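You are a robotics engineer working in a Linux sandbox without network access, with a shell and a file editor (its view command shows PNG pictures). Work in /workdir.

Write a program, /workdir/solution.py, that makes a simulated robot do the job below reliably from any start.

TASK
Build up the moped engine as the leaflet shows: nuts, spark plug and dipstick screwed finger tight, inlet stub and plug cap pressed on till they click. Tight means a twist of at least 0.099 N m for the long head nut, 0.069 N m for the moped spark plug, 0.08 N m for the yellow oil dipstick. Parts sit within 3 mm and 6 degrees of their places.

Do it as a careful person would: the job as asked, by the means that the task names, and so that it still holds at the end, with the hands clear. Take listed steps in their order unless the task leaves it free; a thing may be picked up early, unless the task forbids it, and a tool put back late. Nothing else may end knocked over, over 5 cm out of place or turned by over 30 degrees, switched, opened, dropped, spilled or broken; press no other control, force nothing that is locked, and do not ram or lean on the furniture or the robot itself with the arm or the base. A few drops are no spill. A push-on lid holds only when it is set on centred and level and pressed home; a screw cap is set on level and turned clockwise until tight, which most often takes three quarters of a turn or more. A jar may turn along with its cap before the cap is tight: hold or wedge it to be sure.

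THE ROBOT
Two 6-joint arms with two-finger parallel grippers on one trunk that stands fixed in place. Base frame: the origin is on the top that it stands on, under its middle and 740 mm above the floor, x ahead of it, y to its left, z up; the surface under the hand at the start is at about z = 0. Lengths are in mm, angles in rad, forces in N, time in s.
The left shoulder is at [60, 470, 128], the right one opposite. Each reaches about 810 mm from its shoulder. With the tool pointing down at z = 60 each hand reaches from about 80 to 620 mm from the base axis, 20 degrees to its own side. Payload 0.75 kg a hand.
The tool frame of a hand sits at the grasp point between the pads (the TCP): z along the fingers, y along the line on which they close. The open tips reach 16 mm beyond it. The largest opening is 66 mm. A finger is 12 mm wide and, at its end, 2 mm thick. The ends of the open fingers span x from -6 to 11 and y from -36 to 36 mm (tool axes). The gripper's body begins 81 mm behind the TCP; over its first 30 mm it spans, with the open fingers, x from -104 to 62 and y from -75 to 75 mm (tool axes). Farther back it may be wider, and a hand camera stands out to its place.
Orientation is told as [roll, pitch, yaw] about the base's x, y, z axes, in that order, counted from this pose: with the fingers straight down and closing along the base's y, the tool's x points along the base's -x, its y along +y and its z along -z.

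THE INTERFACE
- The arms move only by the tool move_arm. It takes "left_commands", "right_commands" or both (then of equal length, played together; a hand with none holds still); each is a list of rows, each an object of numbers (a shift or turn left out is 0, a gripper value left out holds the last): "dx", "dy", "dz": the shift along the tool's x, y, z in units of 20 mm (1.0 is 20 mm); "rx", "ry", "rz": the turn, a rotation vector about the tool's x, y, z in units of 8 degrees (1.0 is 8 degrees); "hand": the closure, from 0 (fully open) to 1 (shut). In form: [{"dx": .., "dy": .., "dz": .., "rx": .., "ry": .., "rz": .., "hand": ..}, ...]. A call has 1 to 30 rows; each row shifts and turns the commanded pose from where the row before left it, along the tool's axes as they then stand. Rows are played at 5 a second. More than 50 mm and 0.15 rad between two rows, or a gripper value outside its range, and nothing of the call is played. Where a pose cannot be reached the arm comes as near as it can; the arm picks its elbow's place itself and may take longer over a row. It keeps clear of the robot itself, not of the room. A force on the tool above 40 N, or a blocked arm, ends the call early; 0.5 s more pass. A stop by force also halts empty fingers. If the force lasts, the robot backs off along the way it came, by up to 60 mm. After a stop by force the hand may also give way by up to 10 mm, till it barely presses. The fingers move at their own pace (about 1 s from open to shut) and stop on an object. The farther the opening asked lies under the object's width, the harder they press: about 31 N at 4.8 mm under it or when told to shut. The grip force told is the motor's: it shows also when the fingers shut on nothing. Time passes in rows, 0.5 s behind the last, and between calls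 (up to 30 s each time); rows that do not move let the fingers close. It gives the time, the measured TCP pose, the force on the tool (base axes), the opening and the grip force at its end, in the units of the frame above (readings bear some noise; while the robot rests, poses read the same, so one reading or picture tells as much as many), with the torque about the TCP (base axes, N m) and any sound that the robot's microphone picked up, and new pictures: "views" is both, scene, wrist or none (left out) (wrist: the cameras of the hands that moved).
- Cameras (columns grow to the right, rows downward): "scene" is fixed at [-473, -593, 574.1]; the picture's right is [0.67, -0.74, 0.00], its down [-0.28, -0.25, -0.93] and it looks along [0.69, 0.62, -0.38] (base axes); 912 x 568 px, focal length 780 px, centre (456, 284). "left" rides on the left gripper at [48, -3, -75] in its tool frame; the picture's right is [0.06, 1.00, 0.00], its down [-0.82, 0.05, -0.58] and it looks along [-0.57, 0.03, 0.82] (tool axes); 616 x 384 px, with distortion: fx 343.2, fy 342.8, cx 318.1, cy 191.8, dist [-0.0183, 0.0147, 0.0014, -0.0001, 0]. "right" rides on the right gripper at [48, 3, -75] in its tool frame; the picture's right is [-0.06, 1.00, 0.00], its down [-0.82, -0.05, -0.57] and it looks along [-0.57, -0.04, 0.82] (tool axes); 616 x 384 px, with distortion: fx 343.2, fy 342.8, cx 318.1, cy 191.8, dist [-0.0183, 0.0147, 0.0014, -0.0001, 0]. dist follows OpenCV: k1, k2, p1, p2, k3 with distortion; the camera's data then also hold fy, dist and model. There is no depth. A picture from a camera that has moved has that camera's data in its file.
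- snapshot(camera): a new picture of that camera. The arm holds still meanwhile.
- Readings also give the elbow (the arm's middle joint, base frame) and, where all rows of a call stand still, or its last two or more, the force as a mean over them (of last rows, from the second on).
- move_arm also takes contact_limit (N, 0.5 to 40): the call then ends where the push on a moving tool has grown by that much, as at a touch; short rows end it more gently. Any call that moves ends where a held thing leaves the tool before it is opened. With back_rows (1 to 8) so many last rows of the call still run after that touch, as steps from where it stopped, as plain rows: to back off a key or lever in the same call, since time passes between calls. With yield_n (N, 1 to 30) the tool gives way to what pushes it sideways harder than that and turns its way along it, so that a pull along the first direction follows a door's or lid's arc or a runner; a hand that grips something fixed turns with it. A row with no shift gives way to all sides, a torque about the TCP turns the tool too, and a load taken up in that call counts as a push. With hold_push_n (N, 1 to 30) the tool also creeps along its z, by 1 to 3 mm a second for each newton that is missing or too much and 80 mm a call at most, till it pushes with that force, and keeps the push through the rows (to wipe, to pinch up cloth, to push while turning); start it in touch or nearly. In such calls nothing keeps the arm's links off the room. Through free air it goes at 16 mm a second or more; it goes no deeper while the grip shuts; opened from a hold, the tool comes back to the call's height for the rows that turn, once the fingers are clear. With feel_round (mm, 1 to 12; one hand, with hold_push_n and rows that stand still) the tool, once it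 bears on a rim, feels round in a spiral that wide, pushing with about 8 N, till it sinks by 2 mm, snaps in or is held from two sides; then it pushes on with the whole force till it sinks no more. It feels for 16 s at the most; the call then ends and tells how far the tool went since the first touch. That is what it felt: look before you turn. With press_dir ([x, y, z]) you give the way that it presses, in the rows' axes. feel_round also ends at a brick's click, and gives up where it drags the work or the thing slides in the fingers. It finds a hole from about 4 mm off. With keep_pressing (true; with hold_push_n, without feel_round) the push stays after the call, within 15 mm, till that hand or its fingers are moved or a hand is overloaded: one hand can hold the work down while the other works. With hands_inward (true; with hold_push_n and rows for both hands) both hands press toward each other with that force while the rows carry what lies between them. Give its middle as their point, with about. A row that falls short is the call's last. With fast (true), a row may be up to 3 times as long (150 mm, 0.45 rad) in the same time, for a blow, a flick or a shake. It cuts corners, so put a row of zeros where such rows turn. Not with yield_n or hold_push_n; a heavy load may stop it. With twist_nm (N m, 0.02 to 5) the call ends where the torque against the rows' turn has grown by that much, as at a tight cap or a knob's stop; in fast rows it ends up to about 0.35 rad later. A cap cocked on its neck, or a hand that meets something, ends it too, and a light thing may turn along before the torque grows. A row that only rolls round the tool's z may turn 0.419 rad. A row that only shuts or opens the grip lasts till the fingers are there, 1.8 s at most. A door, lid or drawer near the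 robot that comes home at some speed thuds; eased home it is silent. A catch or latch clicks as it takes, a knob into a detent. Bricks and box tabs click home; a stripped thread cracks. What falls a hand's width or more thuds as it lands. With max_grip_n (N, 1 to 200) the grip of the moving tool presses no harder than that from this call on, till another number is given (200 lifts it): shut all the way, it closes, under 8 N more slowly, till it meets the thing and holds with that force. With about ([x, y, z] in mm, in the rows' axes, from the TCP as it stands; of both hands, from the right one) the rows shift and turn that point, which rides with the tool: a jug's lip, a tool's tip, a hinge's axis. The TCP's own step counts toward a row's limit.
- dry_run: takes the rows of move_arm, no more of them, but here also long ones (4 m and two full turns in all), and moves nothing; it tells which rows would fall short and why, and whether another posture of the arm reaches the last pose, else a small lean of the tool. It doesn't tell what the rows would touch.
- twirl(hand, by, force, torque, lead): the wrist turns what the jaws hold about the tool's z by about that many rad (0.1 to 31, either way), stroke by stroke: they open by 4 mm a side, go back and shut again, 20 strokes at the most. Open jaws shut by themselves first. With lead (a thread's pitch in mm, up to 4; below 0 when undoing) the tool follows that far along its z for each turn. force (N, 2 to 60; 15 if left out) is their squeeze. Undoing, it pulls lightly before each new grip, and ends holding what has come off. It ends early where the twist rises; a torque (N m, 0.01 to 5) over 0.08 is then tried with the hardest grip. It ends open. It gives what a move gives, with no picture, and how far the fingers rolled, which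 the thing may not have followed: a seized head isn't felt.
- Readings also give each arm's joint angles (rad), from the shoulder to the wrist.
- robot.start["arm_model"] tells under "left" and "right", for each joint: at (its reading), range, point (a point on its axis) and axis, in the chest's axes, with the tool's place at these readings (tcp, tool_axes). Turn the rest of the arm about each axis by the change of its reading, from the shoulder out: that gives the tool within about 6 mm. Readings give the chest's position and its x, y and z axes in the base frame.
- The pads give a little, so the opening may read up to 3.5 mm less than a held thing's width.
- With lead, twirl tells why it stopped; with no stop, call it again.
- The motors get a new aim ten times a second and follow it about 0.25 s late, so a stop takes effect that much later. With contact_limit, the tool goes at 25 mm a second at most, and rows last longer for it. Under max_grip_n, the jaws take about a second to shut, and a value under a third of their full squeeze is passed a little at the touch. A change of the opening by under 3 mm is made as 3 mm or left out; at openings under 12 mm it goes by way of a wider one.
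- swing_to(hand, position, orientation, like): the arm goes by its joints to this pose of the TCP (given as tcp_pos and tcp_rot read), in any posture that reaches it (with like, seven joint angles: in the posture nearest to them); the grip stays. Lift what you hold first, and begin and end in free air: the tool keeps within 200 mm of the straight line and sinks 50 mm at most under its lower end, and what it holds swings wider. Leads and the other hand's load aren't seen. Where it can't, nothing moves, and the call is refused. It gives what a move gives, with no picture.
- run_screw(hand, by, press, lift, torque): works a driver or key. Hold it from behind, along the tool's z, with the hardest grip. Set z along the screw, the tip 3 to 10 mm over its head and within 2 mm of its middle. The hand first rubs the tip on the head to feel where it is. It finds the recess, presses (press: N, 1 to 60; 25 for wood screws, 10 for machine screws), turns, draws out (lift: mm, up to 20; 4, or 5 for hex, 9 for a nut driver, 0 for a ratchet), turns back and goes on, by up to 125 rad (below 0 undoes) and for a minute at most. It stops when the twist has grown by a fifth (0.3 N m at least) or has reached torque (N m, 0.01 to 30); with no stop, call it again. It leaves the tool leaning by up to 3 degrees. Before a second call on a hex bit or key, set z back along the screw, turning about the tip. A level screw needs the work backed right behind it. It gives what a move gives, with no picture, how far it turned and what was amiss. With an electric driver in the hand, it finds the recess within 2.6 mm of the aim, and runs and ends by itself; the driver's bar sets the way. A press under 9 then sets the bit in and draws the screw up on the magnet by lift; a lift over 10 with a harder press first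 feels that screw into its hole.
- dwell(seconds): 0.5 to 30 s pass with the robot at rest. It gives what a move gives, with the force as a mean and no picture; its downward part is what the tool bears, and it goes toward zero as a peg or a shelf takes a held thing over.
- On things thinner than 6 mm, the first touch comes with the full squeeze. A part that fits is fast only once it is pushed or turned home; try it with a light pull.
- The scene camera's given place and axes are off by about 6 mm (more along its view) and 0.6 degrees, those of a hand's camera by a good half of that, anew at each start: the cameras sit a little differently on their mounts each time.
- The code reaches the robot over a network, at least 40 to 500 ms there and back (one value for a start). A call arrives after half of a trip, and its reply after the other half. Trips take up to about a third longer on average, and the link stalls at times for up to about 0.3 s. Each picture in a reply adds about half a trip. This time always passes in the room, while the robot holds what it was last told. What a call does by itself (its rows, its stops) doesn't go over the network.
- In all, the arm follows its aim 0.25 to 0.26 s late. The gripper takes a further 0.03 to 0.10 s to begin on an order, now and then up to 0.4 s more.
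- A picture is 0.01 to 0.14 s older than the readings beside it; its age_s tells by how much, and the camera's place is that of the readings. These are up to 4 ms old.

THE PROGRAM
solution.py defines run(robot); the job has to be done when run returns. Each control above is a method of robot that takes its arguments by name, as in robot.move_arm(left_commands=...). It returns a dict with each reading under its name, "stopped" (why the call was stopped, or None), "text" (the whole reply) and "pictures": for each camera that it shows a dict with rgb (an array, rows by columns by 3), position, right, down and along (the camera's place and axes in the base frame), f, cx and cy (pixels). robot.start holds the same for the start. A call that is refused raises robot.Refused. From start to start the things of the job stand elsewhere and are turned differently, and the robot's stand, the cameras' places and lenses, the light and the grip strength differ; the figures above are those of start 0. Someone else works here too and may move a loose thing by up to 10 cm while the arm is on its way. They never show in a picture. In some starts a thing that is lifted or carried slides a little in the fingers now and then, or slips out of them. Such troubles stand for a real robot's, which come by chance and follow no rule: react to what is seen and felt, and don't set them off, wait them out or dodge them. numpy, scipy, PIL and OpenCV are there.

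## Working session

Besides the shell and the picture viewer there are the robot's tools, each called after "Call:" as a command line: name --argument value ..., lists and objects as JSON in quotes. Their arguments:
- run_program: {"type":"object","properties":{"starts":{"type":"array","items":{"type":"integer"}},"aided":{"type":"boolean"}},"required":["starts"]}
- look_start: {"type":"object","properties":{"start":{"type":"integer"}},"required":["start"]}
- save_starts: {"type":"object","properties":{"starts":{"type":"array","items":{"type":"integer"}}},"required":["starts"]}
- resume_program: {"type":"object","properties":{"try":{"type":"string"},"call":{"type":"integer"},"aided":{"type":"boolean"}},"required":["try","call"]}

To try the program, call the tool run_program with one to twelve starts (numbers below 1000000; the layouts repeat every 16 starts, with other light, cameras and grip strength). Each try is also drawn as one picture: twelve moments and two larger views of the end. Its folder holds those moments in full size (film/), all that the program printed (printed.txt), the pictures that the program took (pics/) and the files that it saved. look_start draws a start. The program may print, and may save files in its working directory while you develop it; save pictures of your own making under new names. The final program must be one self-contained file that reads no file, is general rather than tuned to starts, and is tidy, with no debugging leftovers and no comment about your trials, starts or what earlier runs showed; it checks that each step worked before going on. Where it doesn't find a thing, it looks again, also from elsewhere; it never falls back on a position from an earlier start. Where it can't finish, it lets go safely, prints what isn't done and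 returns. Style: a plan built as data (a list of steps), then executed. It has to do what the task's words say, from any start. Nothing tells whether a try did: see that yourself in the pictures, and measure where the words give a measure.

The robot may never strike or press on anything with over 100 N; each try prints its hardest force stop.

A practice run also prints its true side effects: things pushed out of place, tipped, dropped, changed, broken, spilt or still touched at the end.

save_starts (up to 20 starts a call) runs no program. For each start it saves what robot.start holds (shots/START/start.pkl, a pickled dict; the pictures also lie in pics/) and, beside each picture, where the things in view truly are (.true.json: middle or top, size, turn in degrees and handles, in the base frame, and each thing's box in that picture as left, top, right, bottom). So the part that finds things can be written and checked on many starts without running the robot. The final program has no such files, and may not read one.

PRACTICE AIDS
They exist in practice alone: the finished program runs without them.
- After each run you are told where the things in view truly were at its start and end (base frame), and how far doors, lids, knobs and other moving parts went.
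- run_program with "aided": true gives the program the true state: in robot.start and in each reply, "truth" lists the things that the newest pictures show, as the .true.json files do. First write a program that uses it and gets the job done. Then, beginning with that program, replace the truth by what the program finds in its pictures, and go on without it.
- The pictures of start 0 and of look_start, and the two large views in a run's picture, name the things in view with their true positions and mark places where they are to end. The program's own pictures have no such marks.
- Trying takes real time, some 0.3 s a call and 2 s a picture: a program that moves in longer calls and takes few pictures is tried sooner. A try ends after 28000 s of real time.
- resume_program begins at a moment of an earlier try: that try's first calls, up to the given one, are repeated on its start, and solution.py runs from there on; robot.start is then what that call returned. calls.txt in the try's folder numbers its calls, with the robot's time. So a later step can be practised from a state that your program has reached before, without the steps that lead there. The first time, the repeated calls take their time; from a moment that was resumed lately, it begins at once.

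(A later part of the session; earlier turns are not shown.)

```bash
cd /workdir; ls; wc -l src/*; cat src/10_geom.py src/15_shape.py src/20_view.py
```

```text
KEEP
RESUME
__pycache__
an1.py
an10.py
an11.py
an12.py
an13.py
an14.py
an15.py
an16.py
an17.py
an18.py
an19.py
an2.py
an20.py
an3.py
an4.py
an5.py
an6.py
an7.py
an8.py
an9.py
build.py
dbg.py
dev.py
dv.py
exp
lib.py
mont.py
off.py
pics
rec.py
runs
sfm.py
shots
show.py
solution.py
src
start0
  146 src/10_geom.py
  103 src/15_shape.py
  173 src/20_view.py
  251 src/30_arm.py
   86 src/40_calib.py
   85 src/50_parts.py
  203 src/55_find.py
  108 src/60_room.py
  111 src/65_grips.py
   30 src/68_plan.py
  117 src/70_choice.py
  133 src/75_bench.py
  128 src/80_hands.py
   77 src/85_mount.py
 1751 total
from copy import copy
from functools import cached_property, lru_cache
from itertools import product

import cv2
import numpy as np
from scipy.sparse import coo_matrix
from scipy.sparse.csgraph import connected_components
from scipy.spatial import ConvexHull
from scipy.spatial.transform import Rotation

cv2.setNumThreads(1)

# ---------------------------------------------------------------- geometry
# Poses are 4 x 4 matrices; lengths are in mm and angles in rad.

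DEG = np.pi / 180
X, Y, Z = np.eye(3)
norm = np.linalg.norm
inv = np.linalg.inv


def unit(v):
    return np.asarray(v, float) / (norm(v, axis=-1, keepdims=True) + 1e-12)


def exp(w):
    return cv2.Rodrigues(np.asarray(w, float))[0]


def log(R):
    return Rotation.from_matrix(R).as_rotvec()


def pose(p=(0, 0, 0), R=None):
    T = np.eye(4)
    T[:3, 3] = p
    if R is not None:
        T[:3, :3] = R
    return T


def shift(x=0.0, y=0.0, z=0.0):
    return pose((x, y, z))


def turn(axis, angle):
    return pose(R=exp(unit(axis) * angle))


def apply(T, points):
    return np.asarray(points, float) @ T[:3, :3].T + T[:3, 3]


def gap(A, B):
    """Shift and rotation vector, in base axes, that take pose A to pose B."""
    return np.r_[B[:3, 3] - A[:3, 3], log(B[:3, :3] @ A[:3, :3].T)]


def nudge(T, d):
    """The inverse of gap: T shifted by d[:3] and turned about its origin by d[3:]."""
    return pose(T[:3, 3] + d[:3], exp(d[3:]) @ T[:3, :3])


def frame(p, z, x):
    """The pose at p with this z axis and its x axis as near to x as can be."""
    z = unit(z)
    x = unit(x - np.dot(x, z) * z)
    return pose(p, np.c_[x, np.cross(z, x), z])


def heading(angle):
    return np.array([np.cos(angle), np.sin(angle), 0.0])


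def wrap(angle, period=2 * np.pi):
    return (angle + period / 2) % period - period / 2


def yaw_of(T):
    return np.arctan2(T[1, 0], T[0, 0])


def angle_between(a, b):
    return np.arccos(np.clip(np.dot(unit(a), unit(b)), -1, 1))


def skew(v):
    o = np.zeros(len(v))
    return np.stack([o, -v[:, 2], v[:, 1], v[:, 2], o, -v[:, 0], -v[:, 1], v[:, 0], o], 1).reshape(-1, 3, 3)


DOWN = pose(R=np.diag([-1.0, 1.0, -1.0]))


def tool_at(p, yaw=0.0, pitch=0.0):
    """Fingers down; the camera looks toward the heading yaw, and more steeply down with pitch."""
    return pose(p) @ turn(Z, yaw) @ turn(Y, pitch) @ DOWN


# -------------------------------------------------------------- kinematics
# Six joints: waist, shoulder, elbow, forearm roll, wrist pitch, wrist roll.

SIDE = {"left": 1, "right": -1}
SHOULDER = {hand: np.array([60.0, 470.0 * s, 128.0]) for hand, s in SIDE.items()}
UPPER_ARM, FOREARM, HAND = np.array([59.55, 0.0, 300.0]), 300.0, 199.8
JOINT_LOW = np.array([-2.9, -1.6, 0.42, -2.6, 0.35, -2.95])
JOINT_HIGH = np.array([2.9, 1.18, 2.9, 2.6, 2.15, 2.95])
STIFFNESS = np.array([43.0, 265.0, 227.0, 10.4, 37.0, 10.4])


def chain(hand, q):
    """The tool's pose, and each joint's axis and a point on it."""
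    R1 = exp(Z * q[0]) @ exp(Y * q[1])
    R2 = R1 @ exp(Y * q[2])
    R3 = R2 @ exp(Z * q[3])
    R4 = R3 @ exp(Y * q[4]) @ exp(Z * q[5])
    elbow = SHOULDER[hand] + R1 @ UPPER_ARM
    wrist = elbow + R2[:, 2] * FOREARM
    axes = np.array([Z, R1[:, 1], R2[:, 1], R2[:, 2], R3[:, 1], R4[:, 2]])
    points = np.array([SHOULDER[hand], SHOULDER[hand], elbow, elbow, wrist, wrist])
    return pose(wrist + R4[:, 2] * HAND, R4), axes, points


def forward(hand, q):
    return chain(hand, q)[0]


def jacobian(hand, q):
    T, axes, points = chain(hand, q)
    return np.c_[np.cross(axes, T[:3, 3] - points), axes].T


def inverse(hand, T):
    """Joint angles for T with the elbow up and the wrist bent down, or None if it is too far."""
    w = T[:3, 3] - T[:3, 2] * HAND - SHOULDER[hand]
    a, b, d = norm(UPPER_ARM), FOREARM, norm(w)
    if not abs(a - b) + 1 < d < a + b:
        return None
    upper = np.arctan2(np.hypot(w[0], w[1]), w[2]) - np.arccos((a * a + d * d - b * b) / (2 * a * d))
    lean = np.arctan2(UPPER_ARM[0], UPPER_ARM[2])
    q0, q1 = np.arctan2(w[1], w[0]), upper - lean
    q2 = np.pi - np.arccos((a * a + b * b - d * d) / (2 * a * b)) + lean
    W = (exp(Z * q0) @ exp(Y * (q1 + q2))).T @ T[:3, :3]
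    return np.array([q0, q1, q2, np.arctan2(W[1, 2], W[0, 2]), np.arccos(np.clip(W[2, 2], -1, 1)),
                     np.arctan2(W[2, 1], -W[2, 0])])


# ------------------------------------------------------------------ shapes

def circle(r, z, x=0.0, y=0.0, n=32):
    a = np.arange(n) * 2 * np.pi / n
    return np.c_[x + r * np.cos(a), y + r * np.sin(a), np.full(n, float(z))]


def rod(r, low, high, x=0.0, y=0.0, n=32):
    return np.r_[circle(r, low, x, y, n), circle(r, high, x, y, n)]


def oblong(half_x, half_y, z, x=0.0, y=0.0, corner=0.0):
    """The outline of a level rectangle with rounded corners."""
    arc = np.linspace(0, np.pi / 2, 6 if corner else 1)
    return np.array([(x + sx * (half_x - corner) + corner * np.cos(a + k * np.pi / 2),
                      y + sy * (half_y - corner) + corner * np.sin(a + k * np.pi / 2), z)
                     for k, (sx, sy) in enumerate(((1, 1), (-1, 1), (-1, -1), (1, -1))) for a in arc])


def block(half_x, half_y, low, high, x=0.0, y=0.0, corner=0.0):
    return np.r_[oblong(half_x, half_y, low, x, y, corner), oblong(half_x, half_y, high, x, y, corner)]


def skin(solid, spacing):
    """Points all over the surface of a convex solid."""
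    points = []
    for corners in solid[ConvexHull(solid).simplices]:
        a, b, c = np.roll(corners, -norm(np.roll(corners, 1, 0) - np.roll(corners, 2, 0), axis=1).argmin(), 0)
        s, t = (np.linspace(0, 1, int(1.3 * norm(side) / spacing) + 2) for side in (b - a, c - b))
        points.append((a + s[:, None, None] * (b - a + t[:, None] * (c - b))).reshape(-1, 3))
    points = np.concatenate([solid] + points)
    return points[np.unique((points // spacing).astype(int) @ (1, 4096, 4096 ** 2), return_index=True)[1]]


class Shape:
    """Convex solids, given by their corners, and closed lines on them (counter-clockwise from outside).

    bulk are solids that hide things and stand in the way, but whose edges are not looked for.
    """

    def __init__(self, solids, lines=(), bulk=(), spacing=1.0):
        self.solids = [*solids, *bulk]
        self.corners = np.concatenate(self.solids)
        self.middle = (self.corners.min(0) + self.corners.max(0)) / 2
        self.radius = norm(self.corners - self.middle, axis=1).max()
        self.centres = np.array([(solid.min(0) + solid.max(0)) / 2 for solid in self.solids])
        self.radii = np.array([norm(solid - centre, axis=1).max() for solid, centre in zip(self.solids, self.centres)])
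        self.faces, edges = [], [np.zeros((0, 4, 3))]
        for k, points in enumerate(self.solids):
            hull = ConvexHull(points)
            self.faces.append(np.unique(hull.equations.round(5), axis=0))
            for c in range(3 * (k < len(solids))):
                ends, other = points[np.delete(hull.simplices, c, 1)], hull.neighbors[:, c]
                n1, n2 = hull.equations[:, :3], hull.equations[other, :3]
                real = (other > np.arange(len(other))) & ((n1 * n2).sum(1) < 0.9999)
                edges.append(np.stack([ends[:, 0], ends[:, 1], n1, n2], 1)[real])
        for line in lines:
            ahead = np.roll(line, -1, 0)
            normal = np.broadcast_to(unit(np.cross(line, ahead).sum(0)), line.shape)
            edges.append(np.stack([line, ahead, normal, normal], 1))
        a, b, n1, n2 = np.concatenate(edges).transpose(1, 0, 2)
        count = np.ceil(norm(b - a, axis=1) / spacing).astype(int)
        i = np.repeat(np.arange(len(a)), count)
        t = (np.arange(len(i)) - (np.cumsum(count) - count)[i] + 0.5) / count[i]
        self.points, self.along = a[i] + (b - a)[i] * t[:, None], unit(b - a)[i]
        self.length = (norm(b - a, axis=1) / count)[i]
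        self.normals = np.stack([n1, n2], 1)[i]
        bend = (n1 * n2).sum(1)[i]
        self.sharp = (bend < 0.8) | (bend > 0.99999)

    def hides(self, points, eye, margin=-0.25):
        """Which points, in the shape's frame, lie behind or within its solids as seen from eye."""
        hidden = np.zeros(len(points), bool)
        way, offsets = eye - points, eye - self.centres
        squares, along = np.einsum("ni,ni->n", way, way)[:, None], way @ offsets.T
        t = np.clip(along / squares, 0, 1)
        passes = (offsets ** 2).sum(1) + t * (t * squares - 2 * along) < (self.radii + margin + 1) ** 2
        for k in np.flatnonzero(passes.any(0)):
            near, faces = np.flatnonzero(passes[:, k] & ~hidden), self.faces[k]
            outside, rate = faces[:, :3] @ points[near].T + (faces[:, 3:] - margin), faces[:, :3] @ way[near].T
            cross = -outside / np.where(np.abs(rate) < 1e-9, 1e-9, rate)
            enter = np.where(rate <= -1e-9, cross, 0).max(0, initial=0)
            hidden[near] = enter < np.where(rate > -1e-9, cross, 1).min(0, initial=1)
        return hidden

    def outline(self, eye):
        """Indices of the edge points that show from eye."""
        facing = np.einsum("nij,nj->ni", self.normals, eye - self.points) > 0
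        i = np.flatnonzero(facing.any(1) & (self.sharp | ~facing.all(1)))
        return i[~self.hides(self.points[i], eye)]

    def around(self, point, radius):
        """This shape with only the edges near a point."""
        shape, near = copy(self), norm(self.points - point, axis=1) < radius
        for name in ("points", "along", "length", "normals", "sharp"):
            setattr(shape, name, getattr(self, name)[near])
        return shape

    @cached_property
    def cloud(self):
        return np.concatenate([skin(solid, np.clip(np.ptp(solid, axis=0).max() / 60, 1.5, 5)) for solid in self.solids])


# ---------------------------------------------------------------- pictures

@lru_cache(maxsize=64)
def fingers(width):
    """Both fingers' blades and knuckles in the tool frame."""
    blade = [(-2, 0, 16.3), (8.8, 0, 16.3), (-2, 1.5, 16.3), (8.8, 1.5, 16.3),
             (-19, 3.5, -40), (21, 3.5, -40), (-19, 23, -40), (21, 23, -40)]
    knuckle = [(x, y, z) for z, xs, ys in ((-39, (-19, 21), (3.5, 23)), (-48, (-25, 28), (4, 25.5)), (-58, (-27, 30), (4, 27)),
                                           (-76, (-19, 20), (5, 28))) for x in xs for y in ys]
    return [(np.array(part) + (0, width / 2, 0)) * (1, s, 1) for s in (1, -1) for part in (blade, knuckle)]


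@lru_cache(maxsize=64)
def finger_shape(width):
    return Shape([], bulk=fingers(width))


@lru_cache(maxsize=8)
def slopes(view):
    """The picture's Lab gradient: three channels along the rows, three down the columns."""
    lab = cv2.cvtColor(view.rgb.astype(np.float32) / 255, cv2.COLOR_RGB2Lab)
    smooth = cv2.GaussianBlur(lab, (0, 0), 0.6) * np.float32([1, 1.5, 1.5])
    return [cv2.Scharr(smooth, cv2.CV_32F, *d, scale=1 / 32) for d in ((1, 0), (0, 1))]


def sample(image, uv):
    flat = np.asarray(uv, np.float32).reshape(-1, 1, 2)
    pieces = [cv2.remap(image, flat[i:i + 30000], None, cv2.INTER_LINEAR) for i in range(0, len(flat), 30000)]
    return np.concatenate(pieces or [np.zeros(0)]).reshape(uv.shape[:-1] + image.shape[2:])


class View:
    """A picture of a hand's camera, freed of distortion, with the arm's state when it was taken."""

    def __init__(self, arm, picture):
        self.arm, self.q, self.width = arm, arm.q.copy(), round(arm.width * 2) / 2
        self.K = np.array([[picture["f"], 0, picture["cx"]], [0, picture["fy"], picture["cy"]], [0, 0, 1]])
        self.f = picture["f"]
        self.rgb = cv2.undistort(picture["rgb"], self.K, np.asarray(picture["dist"], float))
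        self.size = np.array(self.rgb.shape[1::-1])
        self.place()

    def place(self):
        """Works out where the camera was, and which pixels the fingers leave free."""
        self.tool = self.arm.tool_for(self.q)
        self.T = self.tool @ self.arm.mount
        self.eye = self.T[:3, 3]
        self.load = [(self.arm.load.kind.shape, self.tool @ self.arm.held, 1.5)] if self.arm.load else []
        free = np.zeros(self.rgb.shape[:2], np.uint8)
        free[3:-3, 3:-3] = 1
        for part in fingers(self.width):
            outline = cv2.convexHull(self.project(apply(self.tool, part)).round().astype(np.int32))
            cv2.fillConvexPoly(free, outline, 0)
        self.free = cv2.erode(free, np.ones((7, 7), np.uint8))

    def in_hand(self):
        """This view in the tool's frame, for looking at the load."""
        view = copy(self)
        view.tool, view.T, view.eye, view.load = np.eye(4), self.arm.mount, self.arm.mount[:3, 3], []
        return view

    def project(self, points):
        p = (np.asarray(points, float) - self.eye) @ self.T[:3, :3] @ self.K.T
        return p[..., :2] / np.maximum(p[..., 2:], 5.0)

    def depth(self, points):
        return (np.asarray(points, float) - self.eye) @ self.T[:3, 2]

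    def rays(self, uv):
        uv = np.asarray(uv, float)
        return unit(np.concatenate([uv, np.ones_like(uv[..., :1])], -1) @ inv(self.K).T @ self.T[:3, :3].T)

    def on_level(self, uv, z):
        d = self.rays(uv)
        return self.eye + d * (z - self.eye[2]) / np.minimum(d[..., 2:], -1e-3)

    def shows(self, points, screens=()):
        """Which points are in the picture and hidden neither by the fingers or their load nor by screens (shape, pose)."""
        uv = self.project(points)
        shown = (uv > 4).all(1) & (uv < self.size - 5).all(1) & (self.depth(points) > 20)
        if not shown.any():
            return shown
        middle = points[shown].mean(0)
        size, sight = norm(points[shown] - middle, axis=1).max(), unit(middle - self.eye)
        for shape, T, margin in [(finger_shape(self.width), self.tool, 0.8), *self.load, *((*s, -0.25) for s in screens)]:
            offset = apply(T, shape.middle) - self.eye
            if offset @ offset - (offset @ sight) ** 2 < (size + shape.radius) ** 2:
                back = inv(T)
                shown[shown] = ~shape.hides(apply(back, points[shown]), apply(back, self.eye), margin)
        return shown

    def contrast(self, uv, across):
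        """How sharply the colour changes at these pixels in these directions."""
        gx, gy = slopes(self)
        return norm(sample(gx, uv) * across[..., :1] + sample(gy, uv) * across[..., 1:], axis=-1)


# ------------------------------------------------------- fitting to pictures

class Edges:
    """The edge points of a shape at pose T that one view should show."""

    def __init__(self, shape, T, view, screens=()):
        i = shape.outline(apply(inv(T), view.eye))
        i = i[view.shows(apply(T, shape.points[i]), screens)]
        self.view, self.local, self.along, self.length = view, shape.points[i], shape.along[i], shape.length[i]
        self.move(T)

    def move(self, T):
        view = self.view
        self.points = apply(T, self.local)
        self.uv = view.project(self.points)
        run = (view.project(self.points + 0.1 * self.along @ T[:3, :3].T) - self.uv) * 10
        self.pixels = np.minimum(norm(run, axis=1) * self.length, 4.0)
        self.across = unit(run)[:, ::-1] * (1, -1)

    def profile(self, offsets):
        """Contrast at these distances across each point."""
        uv = self.uv[:, None] + self.across[:, None] * offsets[:, None]
        return self.view.contrast(uv, self.across[:, None])

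    def search(self, reach):
        """How far across each point the likeliest true edge lies, and how much to trust that."""
        offsets = np.linspace(-1, 1, 21) * (2 * reach + 1)
        g = self.profile(offsets)
        peak = (g[:, 1:-1] >= g[:, :-2]) & (g[:, 1:-1] > g[:, 2:])
        merit = peak * g[:, 1:-1] ** 2 / (g[:, 1:-1] ** 2 + 2.5) * np.exp(-0.5 * (offsets[1:-1] / (reach + 0.5)) ** 2)
        k, rows = merit.argmax(1) + 1, np.arange(len(g))
        before, top, after = g[rows, k - 1], g[rows, k], g[rows, k + 1]
        fine = np.clip(0.5 * (after - before) / np.maximum(2 * top - before - after, 1e-6), -0.5, 0.5)
        return offsets[k] + fine * (offsets[1] - offsets[0]), merit.any(1) * top ** 2 / (top ** 2 + 2.5)

    def jacobian(self, T):
        """Pixels across each point for each unit of nudge to T."""
        view, z = self.view, self.view.depth(self.points)[:, None]
        tilt = ((self.uv - view.K[:2, 2]) * self.across).sum(1, keepdims=True)
        g = np.c_[self.across * np.diag(view.K)[:2], -tilt] / z @ view.T[:3, :3].T
        return np.c_[g, np.cross(self.points - T[:3, 3], g)]


def fit(shape, T, views, spread, reach=4.0, screens=(), axes=np.eye(3), pivot=None):
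    """The pose near T at which the shape's edges lie on those of the views.

    spread tells how far the pose may differ from T, along and about axes through the shape's point pivot.
    Also gives the share of the edges that was found, and their length in pixels.
    """
    pivot = pose(shape.middle if pivot is None else pivot)
    start, turn_both = T @ pivot, np.kron(np.eye(2), axes)
    prior = turn_both @ np.diag(np.asarray(spread, float) ** -2) @ turn_both.T
    while True:
        seen = [e for e in (Edges(shape, T, view, screens) for view in views) if len(e.uv)]
        for _ in range(3):
            H, b = prior.copy(), -prior @ gap(start, T @ pivot)
            for e in seen:
                d, trust = e.search(reach)
                J = e.jacobian(T @ pivot)
                w = e.pixels * trust / (1 + (d / reach) ** 2) ** 2 / (8 * reach ** 2)
                H += J.T @ (J * w[:, None])
                b += J.T @ (d * w)
            T = nudge(T @ pivot, np.linalg.solve(H, b)) @ inv(pivot)
            for e in seen:
                e.move(T)
        if reach <= 0.8:
            break
        reach = max(0.8, reach / 1.7)
    found = total = 0.0
    for e in seen:
        d, trust = e.search(1.0)
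        found += (e.pixels * trust * np.exp(-0.5 * (d / 0.9) ** 2)).sum()
        total += e.pixels.sum()
    return T, found / (total + 30), total
```

```bash
cd /workdir; cat src/30_arm.py src/40_calib.py
```

```text
# -------------------------------------------------------------------- arms

WIDEST = 66.0
TIP = 16.0
PAD = 3.3
TICK = 1.5e-3
WANDER, WANDER_LENGTH = np.repeat([1.0, 3.5e-3], 3), 20.0


class Trouble(Exception):
    """Something did not work out; the step at hand may be tried again."""


def read_pose(reply, hand):
    R = Rotation.from_euler("xyz", reply[hand + "_tcp_rot"]).as_matrix()
    return pose(reply[hand + "_tcp_pos"], R) @ DOWN


def camera_pose(picture):
    return frame(picture["position"], picture["along"], np.asarray(picture["right"]))


def joints_near(hand, T, q):
    """Joint angles for T that lie next to q."""
    q = q.copy()
    for _ in range(5):
        J, error = jacobian(hand, q), gap(forward(hand, q), T)
        J[3:] *= 200
        error[3:] *= 200
        q += np.linalg.solve(J.T @ J + 4 * np.eye(6), J.T @ error)
    return q


class Lag:
    """A Kalman filter for how far the joints stay behind their aims.

    Its state is each joint's sag and friction, and a wander of the whole aim that changes as the aim travels.
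    """

    def __init__(self, hand):
        self.hand = hand
        self.value = np.r_[0, -14, -9, 0, 0, 0, 5, 11, 9, 3.5, 3, 4, np.zeros(6)] * 1e-3
        self.doubt = np.diag(np.r_[[3e-3] * 6, [1.5e-3] * 6, WANDER] ** 2)

    @property
    def friction(self):
        return self.value[6:12]

    def terms(self, q, way):
        """The shoulder's sag grows with the arm's reach."""
        reach = UPPER_ARM[0] * np.cos(q[1]) + UPPER_ARM[2] * np.sin(q[1]) + FOREARM * np.sin(q[1] + q[2])
        return np.c_[np.diag([1, (reach - 110) / 240, 1, 1, 1, 1]), np.diag(way * np.ones(6)), -inv(jacobian(self.hand, q))]

    def lead(self, q, way=0):
        return self.terms(q, way) @ self.value

    def travel(self, distance):
        keep = np.r_[np.ones(12), np.full(6, np.exp(-distance / WANDER_LENGTH))]
        drift = np.array([0.3, 1, 1, 0.3, 0.3, 0.3] + [0.1] * 6) * 1e-4
        self.value *= keep
        self.doubt *= np.outer(keep, keep)
        self.doubt += np.diag(np.r_[drift ** 2 * distance, WANDER ** 2 * (1 - keep[12:] ** 2)])

    def learn(self, q, ahead, moved):
        """Takes note that the joints have moved so far, to q, and that their aims lie so far ahead."""
        strain = (ahead - self.lead(q)) / self.friction
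        slid = (np.abs(strain) > 1) | (np.abs(moved) > 0.7 * TICK) & (strain * np.sign(moved) > 0.2)
        H = self.terms(q, np.sign(strain))[slid]
        gain = self.doubt @ H.T @ inv(H @ self.doubt @ H.T + np.eye(len(H)) * TICK ** 2)
        self.value += gain @ (ahead[slid] - H @ self.value)
        self.value[6:12] = np.clip(self.friction, 1.5e-3, 16e-3)
        self.doubt -= gain @ H @ self.doubt


class Arm:
    """One arm. All poses given to it are true ones; it allows for its joints' offsets, sag and friction."""

    def __init__(self, robot, hand, team):
        self.robot, self.hand, self.team = robot, hand, team
        self.offsets, self.base, self.lag = np.zeros(6), np.eye(4), Lag(hand)
        self.opening, self.view, self.gains = WIDEST, None, np.ones(3, np.float32)
        self.load = self.held = self.grip = None
        self.burden = 0.0
        self.read(robot.start)
        self.aim = read_pose(robot.start, hand)
        self.mount = self.told_mount = inv(self.aim) @ camera_pose(robot.start["pictures"][hand])
        self.home = tool_at((270, 400 * SIDE[hand], 290))

    @property
    def other(self):
        return next(arm for arm in self.team.values() if arm is not self)

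    def tool_for(self, q):
        return self.base @ forward(self.hand, q + self.offsets)

    @property
    def tool(self):
        return self.tool_for(self.q)

    def joints(self, T):
        """The joint readings that put the tool at T, or None."""
        q = inverse(self.hand, inv(self.base) @ T)
        if q is None:
            return None
        q = q - self.offsets
        return q if (q > JOINT_LOW).all() and (q < JOINT_HIGH).all() else None

    def read(self, reply):
        q = np.array(reply[self.hand + "_joint angles"])[[0, 1, 3, 4, 5, 6]]
        q[[0, 3, 5]] *= -SIDE[self.hand]
        self.q = joints_near(self.hand, read_pose(reply, self.hand), q)
        self.width = reply[self.hand + "_gripper_width"]
        self.wrench = np.r_[reply[self.hand + "_ft_force"], reply[self.hand + "_wrist_torque"]]
        if self.load:
            self.load.T = self.tool @ self.held

    def call(self, name, **arguments):
        reply = getattr(self.robot, name)(**arguments)
        if name != "snapshot":
            for arm in self.team.values():
                arm.read(reply)
        picture = reply.get("pictures", {}).get(self.hand)
        if picture is not None:
            self.q = joints_near(self.hand, camera_pose(picture) @ inv(self.told_mount), self.q)
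            self.view = View(self, picture)
        return reply

    def preview(self, T):
        """The view that the camera would have with the tool at T, but for its picture."""
        view = copy(self.view)
        view.q, view.width = self.joints(T), round(self.opening)
        view.place()
        return view

    def look(self):
        self.call("snapshot", camera=self.hand)
        return self.view

    def rows(self, steps, look=False, **options):
        """Plays steps, each a change of pose in the tool's axes."""
        rows = [dict(zip(("dx", "dy", "dz", "rx", "ry", "rz", "hand"),
                         map(float, (*step[:3, 3] / 20, *log(step[:3, :3]) / (8 * DEG), 1 - self.opening / WIDEST))))
                for step in steps]
        self.lag.travel(sum(norm(step[:3, 3]) + 100 * norm(log(step[:3, :3])) for step in steps))
        for i in range(0, len(rows), 30):
            views = "wrist" if look and i + 30 >= len(rows) else "none"
            reply = self.call("move_arm", **{self.hand + "_commands": rows[i:i + 30]}, views=views, **options)
            if reply["stopped"]:
                self.anchor()
                raise Trouble(f"the {self.hand} arm was stopped: {reply['stopped']}")
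        return reply

    def play(self, aims, look=False, free=False, **options):
        """Runs through joint aims, one a row; free tells that the tool touches nothing."""
        steps, before = [], self.q
        for q in aims:
            start, way = self.aim, gap(self.aim, forward(self.hand, q))
            n = int(max(norm(way[:3]) / 48, norm(way[3:]) / 0.148)) + 1
            for t in np.arange(1, n + 1) / n:
                T = nudge(start, way * t)
                steps.append(inv(self.aim) @ T)
                self.aim = T
        reply = self.rows(steps, look, **options)
        if free:
            self.lag.learn(self.q, aims[-1] - self.q - self.give(self.q, Z * self.burden), self.q - before)
        return reply

    def give(self, q, force):
        """How far the joints' aims must lie beyond q for the tool to exert this force."""
        return jacobian(self.hand, q)[:3].T @ force / 1000 / STIFFNESS

    def aim_for(self, q, way=0):
        return q + self.lag.lead(q, way) + self.give(q, Z * self.burden)

    def anchor(self, T=None):
        """Makes the commanded pose a known one again: T as the readings tell it, else where the arm is."""
        T = forward(self.hand, self.aim_for(self.q)) if T is None else T
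        angles = Rotation.from_matrix(T[:3, :3] @ DOWN[:3, :3]).as_euler("xyz")
        self.call("swing_to", hand=self.hand, position=T[:3, 3].tolist(), orientation=angles.tolist())
        self.aim = T
        self.lag.travel(WANDER_LENGTH)

    def between(self, A, B, shares):
        """Poses on the way from A to B: the tool goes straight and turns as the joints would turn it."""
        qa, qb = (inverse(self.hand, inv(self.base) @ T) for T in (A, B))
        if qa is None or qb is None:
            raise Trouble("a pose is out of reach")
        return [pose(A[:3, 3] + (B[:3, 3] - A[:3, 3]) * t, (self.base @ forward(self.hand, qa + (qb - qa) * t))[:3, :3])
                for t in shares]

    def length(self, A, B):
        """The length of that way in mm, with turns counted in."""
        qa, qb = (inverse(self.hand, inv(self.base) @ T) for T in (A, B))
        if qa is None or qb is None:
            raise Trouble("a pose is out of reach")
        turned = max(norm(gap(A, B)[3:]), abs(qb[5] - qa[5]) - abs(qb[0] - qa[0]))
        return max(norm(B[:3, 3] - A[:3, 3]), 300 * turned)

    def go(self, *stops, look=False, pace=1.0, push=None, free=True):
        """Goes through the stops in straight lines, easing in and out of each.

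        push is a force that the tool is to exert at the end; free tells that it touches nothing.
        """
        aims, start, q, lag = [], self.tool, self.q, self.lag
        for stop in stops:
            length = self.length(start, stop)
            t = np.linspace(0, 1, int(max(length / 33, np.sqrt(length) / 2.2) / pace) + 2)[1:]
            goals = [inverse(self.hand, inv(self.base) @ T) for T in self.between(start, stop, t * t * (3 - 2 * t))]
            if any(goal is None for goal in goals):
                raise Trouble("the way is out of reach")
            goals = np.array(goals) - self.offsets
            steps = np.diff(np.r_[[q], goals], axis=0)
            moves = np.abs(steps).sum(0) > TICK
            lag.value[12:] *= np.exp(-length / WANDER_LENGTH)
            aims += [self.aim_for(goal, np.sign(step) * moves) for goal, step in zip(goals, steps)]
            start, q = stop, goals[-1]
        if push is not None:
            aims += [aims[-1] + self.give(q, push) * share for share in (0.33, 0.67, 1)]
        return self.play(aims + aims[-1:], look, free and push is None)

    def miss(self, T):
        """The gap to pose T of the tool's nose: the underside of its load, or else its fingertips."""
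        nose = pose(self.held[:3, 3] if self.load else Z * TIP)
        return gap(self.tool @ nose, T @ nose)

    def inch(self, T, look=False, free=True):
        """One small correction toward T. Turning a joint back costs accuracy, so others stand in where they can."""
        weights, q = np.array([1, 1, 0.45, 45, 45, 45]), self.q
        J = jacobian(self.hand, q + self.offsets)
        J[:3] += np.cross(J[3:].T, self.tool[:3, :3] @ (self.held[:3, 3] if self.load else Z * TIP)).T
        aim, error, options = joints_near(self.hand, self.aim, q), self.miss(T) * weights, []
        middle, levers = self.aim_for(q), norm(J[:3], axis=0) + 100
        for used in product((0, 1), repeat=6):
            A = J * weights[:, None] * used
            change = np.linalg.solve(A.T @ A + 100 * np.eye(6), A.T @ error)
            aims = np.where(used, middle + change + np.sign(change) * self.lag.friction, aim)
            options.append((norm(A @ change - error) ** 2 + 0.05 * norm((aims - aim) * levers), used, aims))
        return self.play([min(options)[2]] * 2, look, free)

    def settle(self, T, within=0.5, tries=4):
        """Corrects the tool's pose until its nose is that near to where it should be."""
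        for _ in range(tries):
            if norm(self.miss(T) * (1, 1, 0.3, 30, 30, 30)) < within:
                break
            self.inch(T)

    def set_fingers(self, opening, force=200, look=False):
        self.opening = float(np.clip(opening, 0, WIDEST))
        return self.rows([np.eye(4)] * 2, look, max_grip_n=force)


# ------------------------------------------------------------- calibration

def matched_points(views):
    """Points that several views show: for each sighting its view, its point and its direction."""
    sift = cv2.SIFT_create(1200, contrastThreshold=0.015, enable_precise_upscale=True)
    spots, marks = [], []
    for view in views:
        keys, d = sift.detectAndCompute(cv2.cvtColor(view.rgb, cv2.COLOR_RGB2GRAY), view.free)
        spots.append((np.array([k.pt for k in keys]) - view.K[:2, 2]) / np.diag(view.K)[:2])
        marks.append(np.sqrt(d / d.sum(1, keepdims=True)))
    first = np.cumsum([0] + [len(s) for s in spots])
    links = []
    for i in range(len(views)):
        for j in range(i):
            likeness = marks[i] @ marks[j].T
            a, b = np.arange(len(likeness)), likeness.argmax(1)
            second, best = np.partition(likeness, -2, axis=1)[:, -2:].T
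            good = (1 - best < 0.68 * (1 - second)) & (likeness.argmax(0)[b] == a)
            a, b = a[good], b[good]
            if len(a) < 15:
                continue
            agree = cv2.findEssentialMat(spots[i][a], spots[j][b], np.eye(3), cv2.USAC_MAGSAC, 0.999, 1 / views[i].f)[1]
            if agree is not None and agree.sum() >= 15:
                links.append(np.c_[first[i] + a, first[j] + b][agree.ravel() > 0])
    a, b = np.concatenate(links).T
    label = connected_components(coo_matrix((np.ones(len(a)), (a, b)), shape=(first[-1],) * 2), directed=False)[1]
    seen_in = np.repeat(np.arange(len(views)), np.diff(first))
    _, pair, count = np.unique(label * len(views) + seen_in, return_inverse=True, return_counts=True)
    keep = count[pair] == 1
    keep &= np.bincount(label[keep], minlength=len(label))[label] >= 2
    return seen_in[keep], np.unique(label[keep], return_inverse=True)[1], np.concatenate(spots)[keep]


def calibrate(arms, views):
    """Finds each arm's joint offsets and the true seats of its camera and base, so that all views agree."""
    seen_in, point, spot = matched_points(views)
    n, f = point.max() + 1, views[0].f
    spread = np.tile([0.05] * 6 + [2.5] * 3 + [0.005] * 3 + [1.0] * 3 + [0.004] * 3, 2)
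    size = len(spread)
    x = np.zeros(size)

    def seats(arm, x):
        offsets, mount, base = x.reshape(2, 3, 6)[int(arm.hand == "right")]
        return offsets, nudge(arm.told_mount, mount), nudge(pose(SHOULDER[arm.hand]), base) @ pose(-SHOULDER[arm.hand])

    def camera(view, x):
        offsets, mount, base = seats(view.arm, x)
        return base @ forward(view.arm.hand, view.q + offsets) @ mount

    def per_point(values):
        total = np.zeros((n,) + values.shape[1:])
        np.add.at(total, point, values)
        return total

    for round_, scale in enumerate((25, 15, 8, 4, 2, 1.2, 0.8, 0.6, 0.6, 0.6, 0.6, 0.6)):
        T = np.array([camera(view, x) for view in views])
        A = np.array([[gap(t, camera(view, x + d)) / 1e-5 for d in np.eye(size) * 1e-5] for view, t in zip(views, T)])
        eye, R = T[seen_in, :3, 3], T[seen_in, :3, :3]
        if round_ < 5:
            ray = unit(np.einsum("nij,nj->ni", R, np.c_[spot, np.ones(len(spot))]))
            across = np.eye(3) * 1.0001 - ray[:, :, None] * ray[:, None, :]
            points = np.linalg.solve(per_point(across), per_point(across @ (eye + 400 * ray)[:, :, None]))[:, :, 0]
        arm_to_point = points[point] - eye
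        local = np.einsum("nji,nj->ni", R, arm_to_point)
        z = np.maximum(local[:, 2:], 20)
        error = f * (spot - local[:, :2] / z)
        root = np.sqrt((local[:, 2] > 60) / (1 + (norm(error, axis=1) / scale) ** 2)) / max(0.4, scale / 2)
        J = np.concatenate([np.broadcast_to(np.eye(2), (len(z), 2, 2)), -(local[:, :2] / z)[:, :, None]], 2)
        Jp = (J * (f * root[:, None] / z)[:, :, None]) @ R.transpose(0, 2, 1)
        Jx = np.concatenate([-Jp, Jp @ skew(arm_to_point)], 2) @ A.transpose(0, 2, 1)[seen_in]
        r = (error * root[:, None])[:, :, None]
        Jpt, flat = Jp.transpose(0, 2, 1), Jx.reshape(-1, size)
        V, W, g = inv(per_point(Jpt @ Jp) + 1e-5 * np.eye(3)), per_point(Jpt @ Jx), per_point(Jpt @ r)
        VW = (V @ W).reshape(-1, size)
        S = flat.T @ flat - W.reshape(-1, size).T @ VW + np.diag(spread ** -2.0)
        step = np.linalg.solve(S, flat.T @ r.ravel() - VW.T @ g.ravel() - x / spread ** 2)
        x += step
        points += (V @ g)[:, :, 0] - (VW @ step).reshape(n, 3)
    for arm in arms.values():
        arm.offsets, arm.mount, arm.base = seats(arm, x)
    for view in views:
        view.place()
    fits = norm(error, axis=1) < 1
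    return {hand: sum(fits[seen_in == i].sum() for i, v in enumerate(views) if v.arm.hand == hand) for hand in arms}
```

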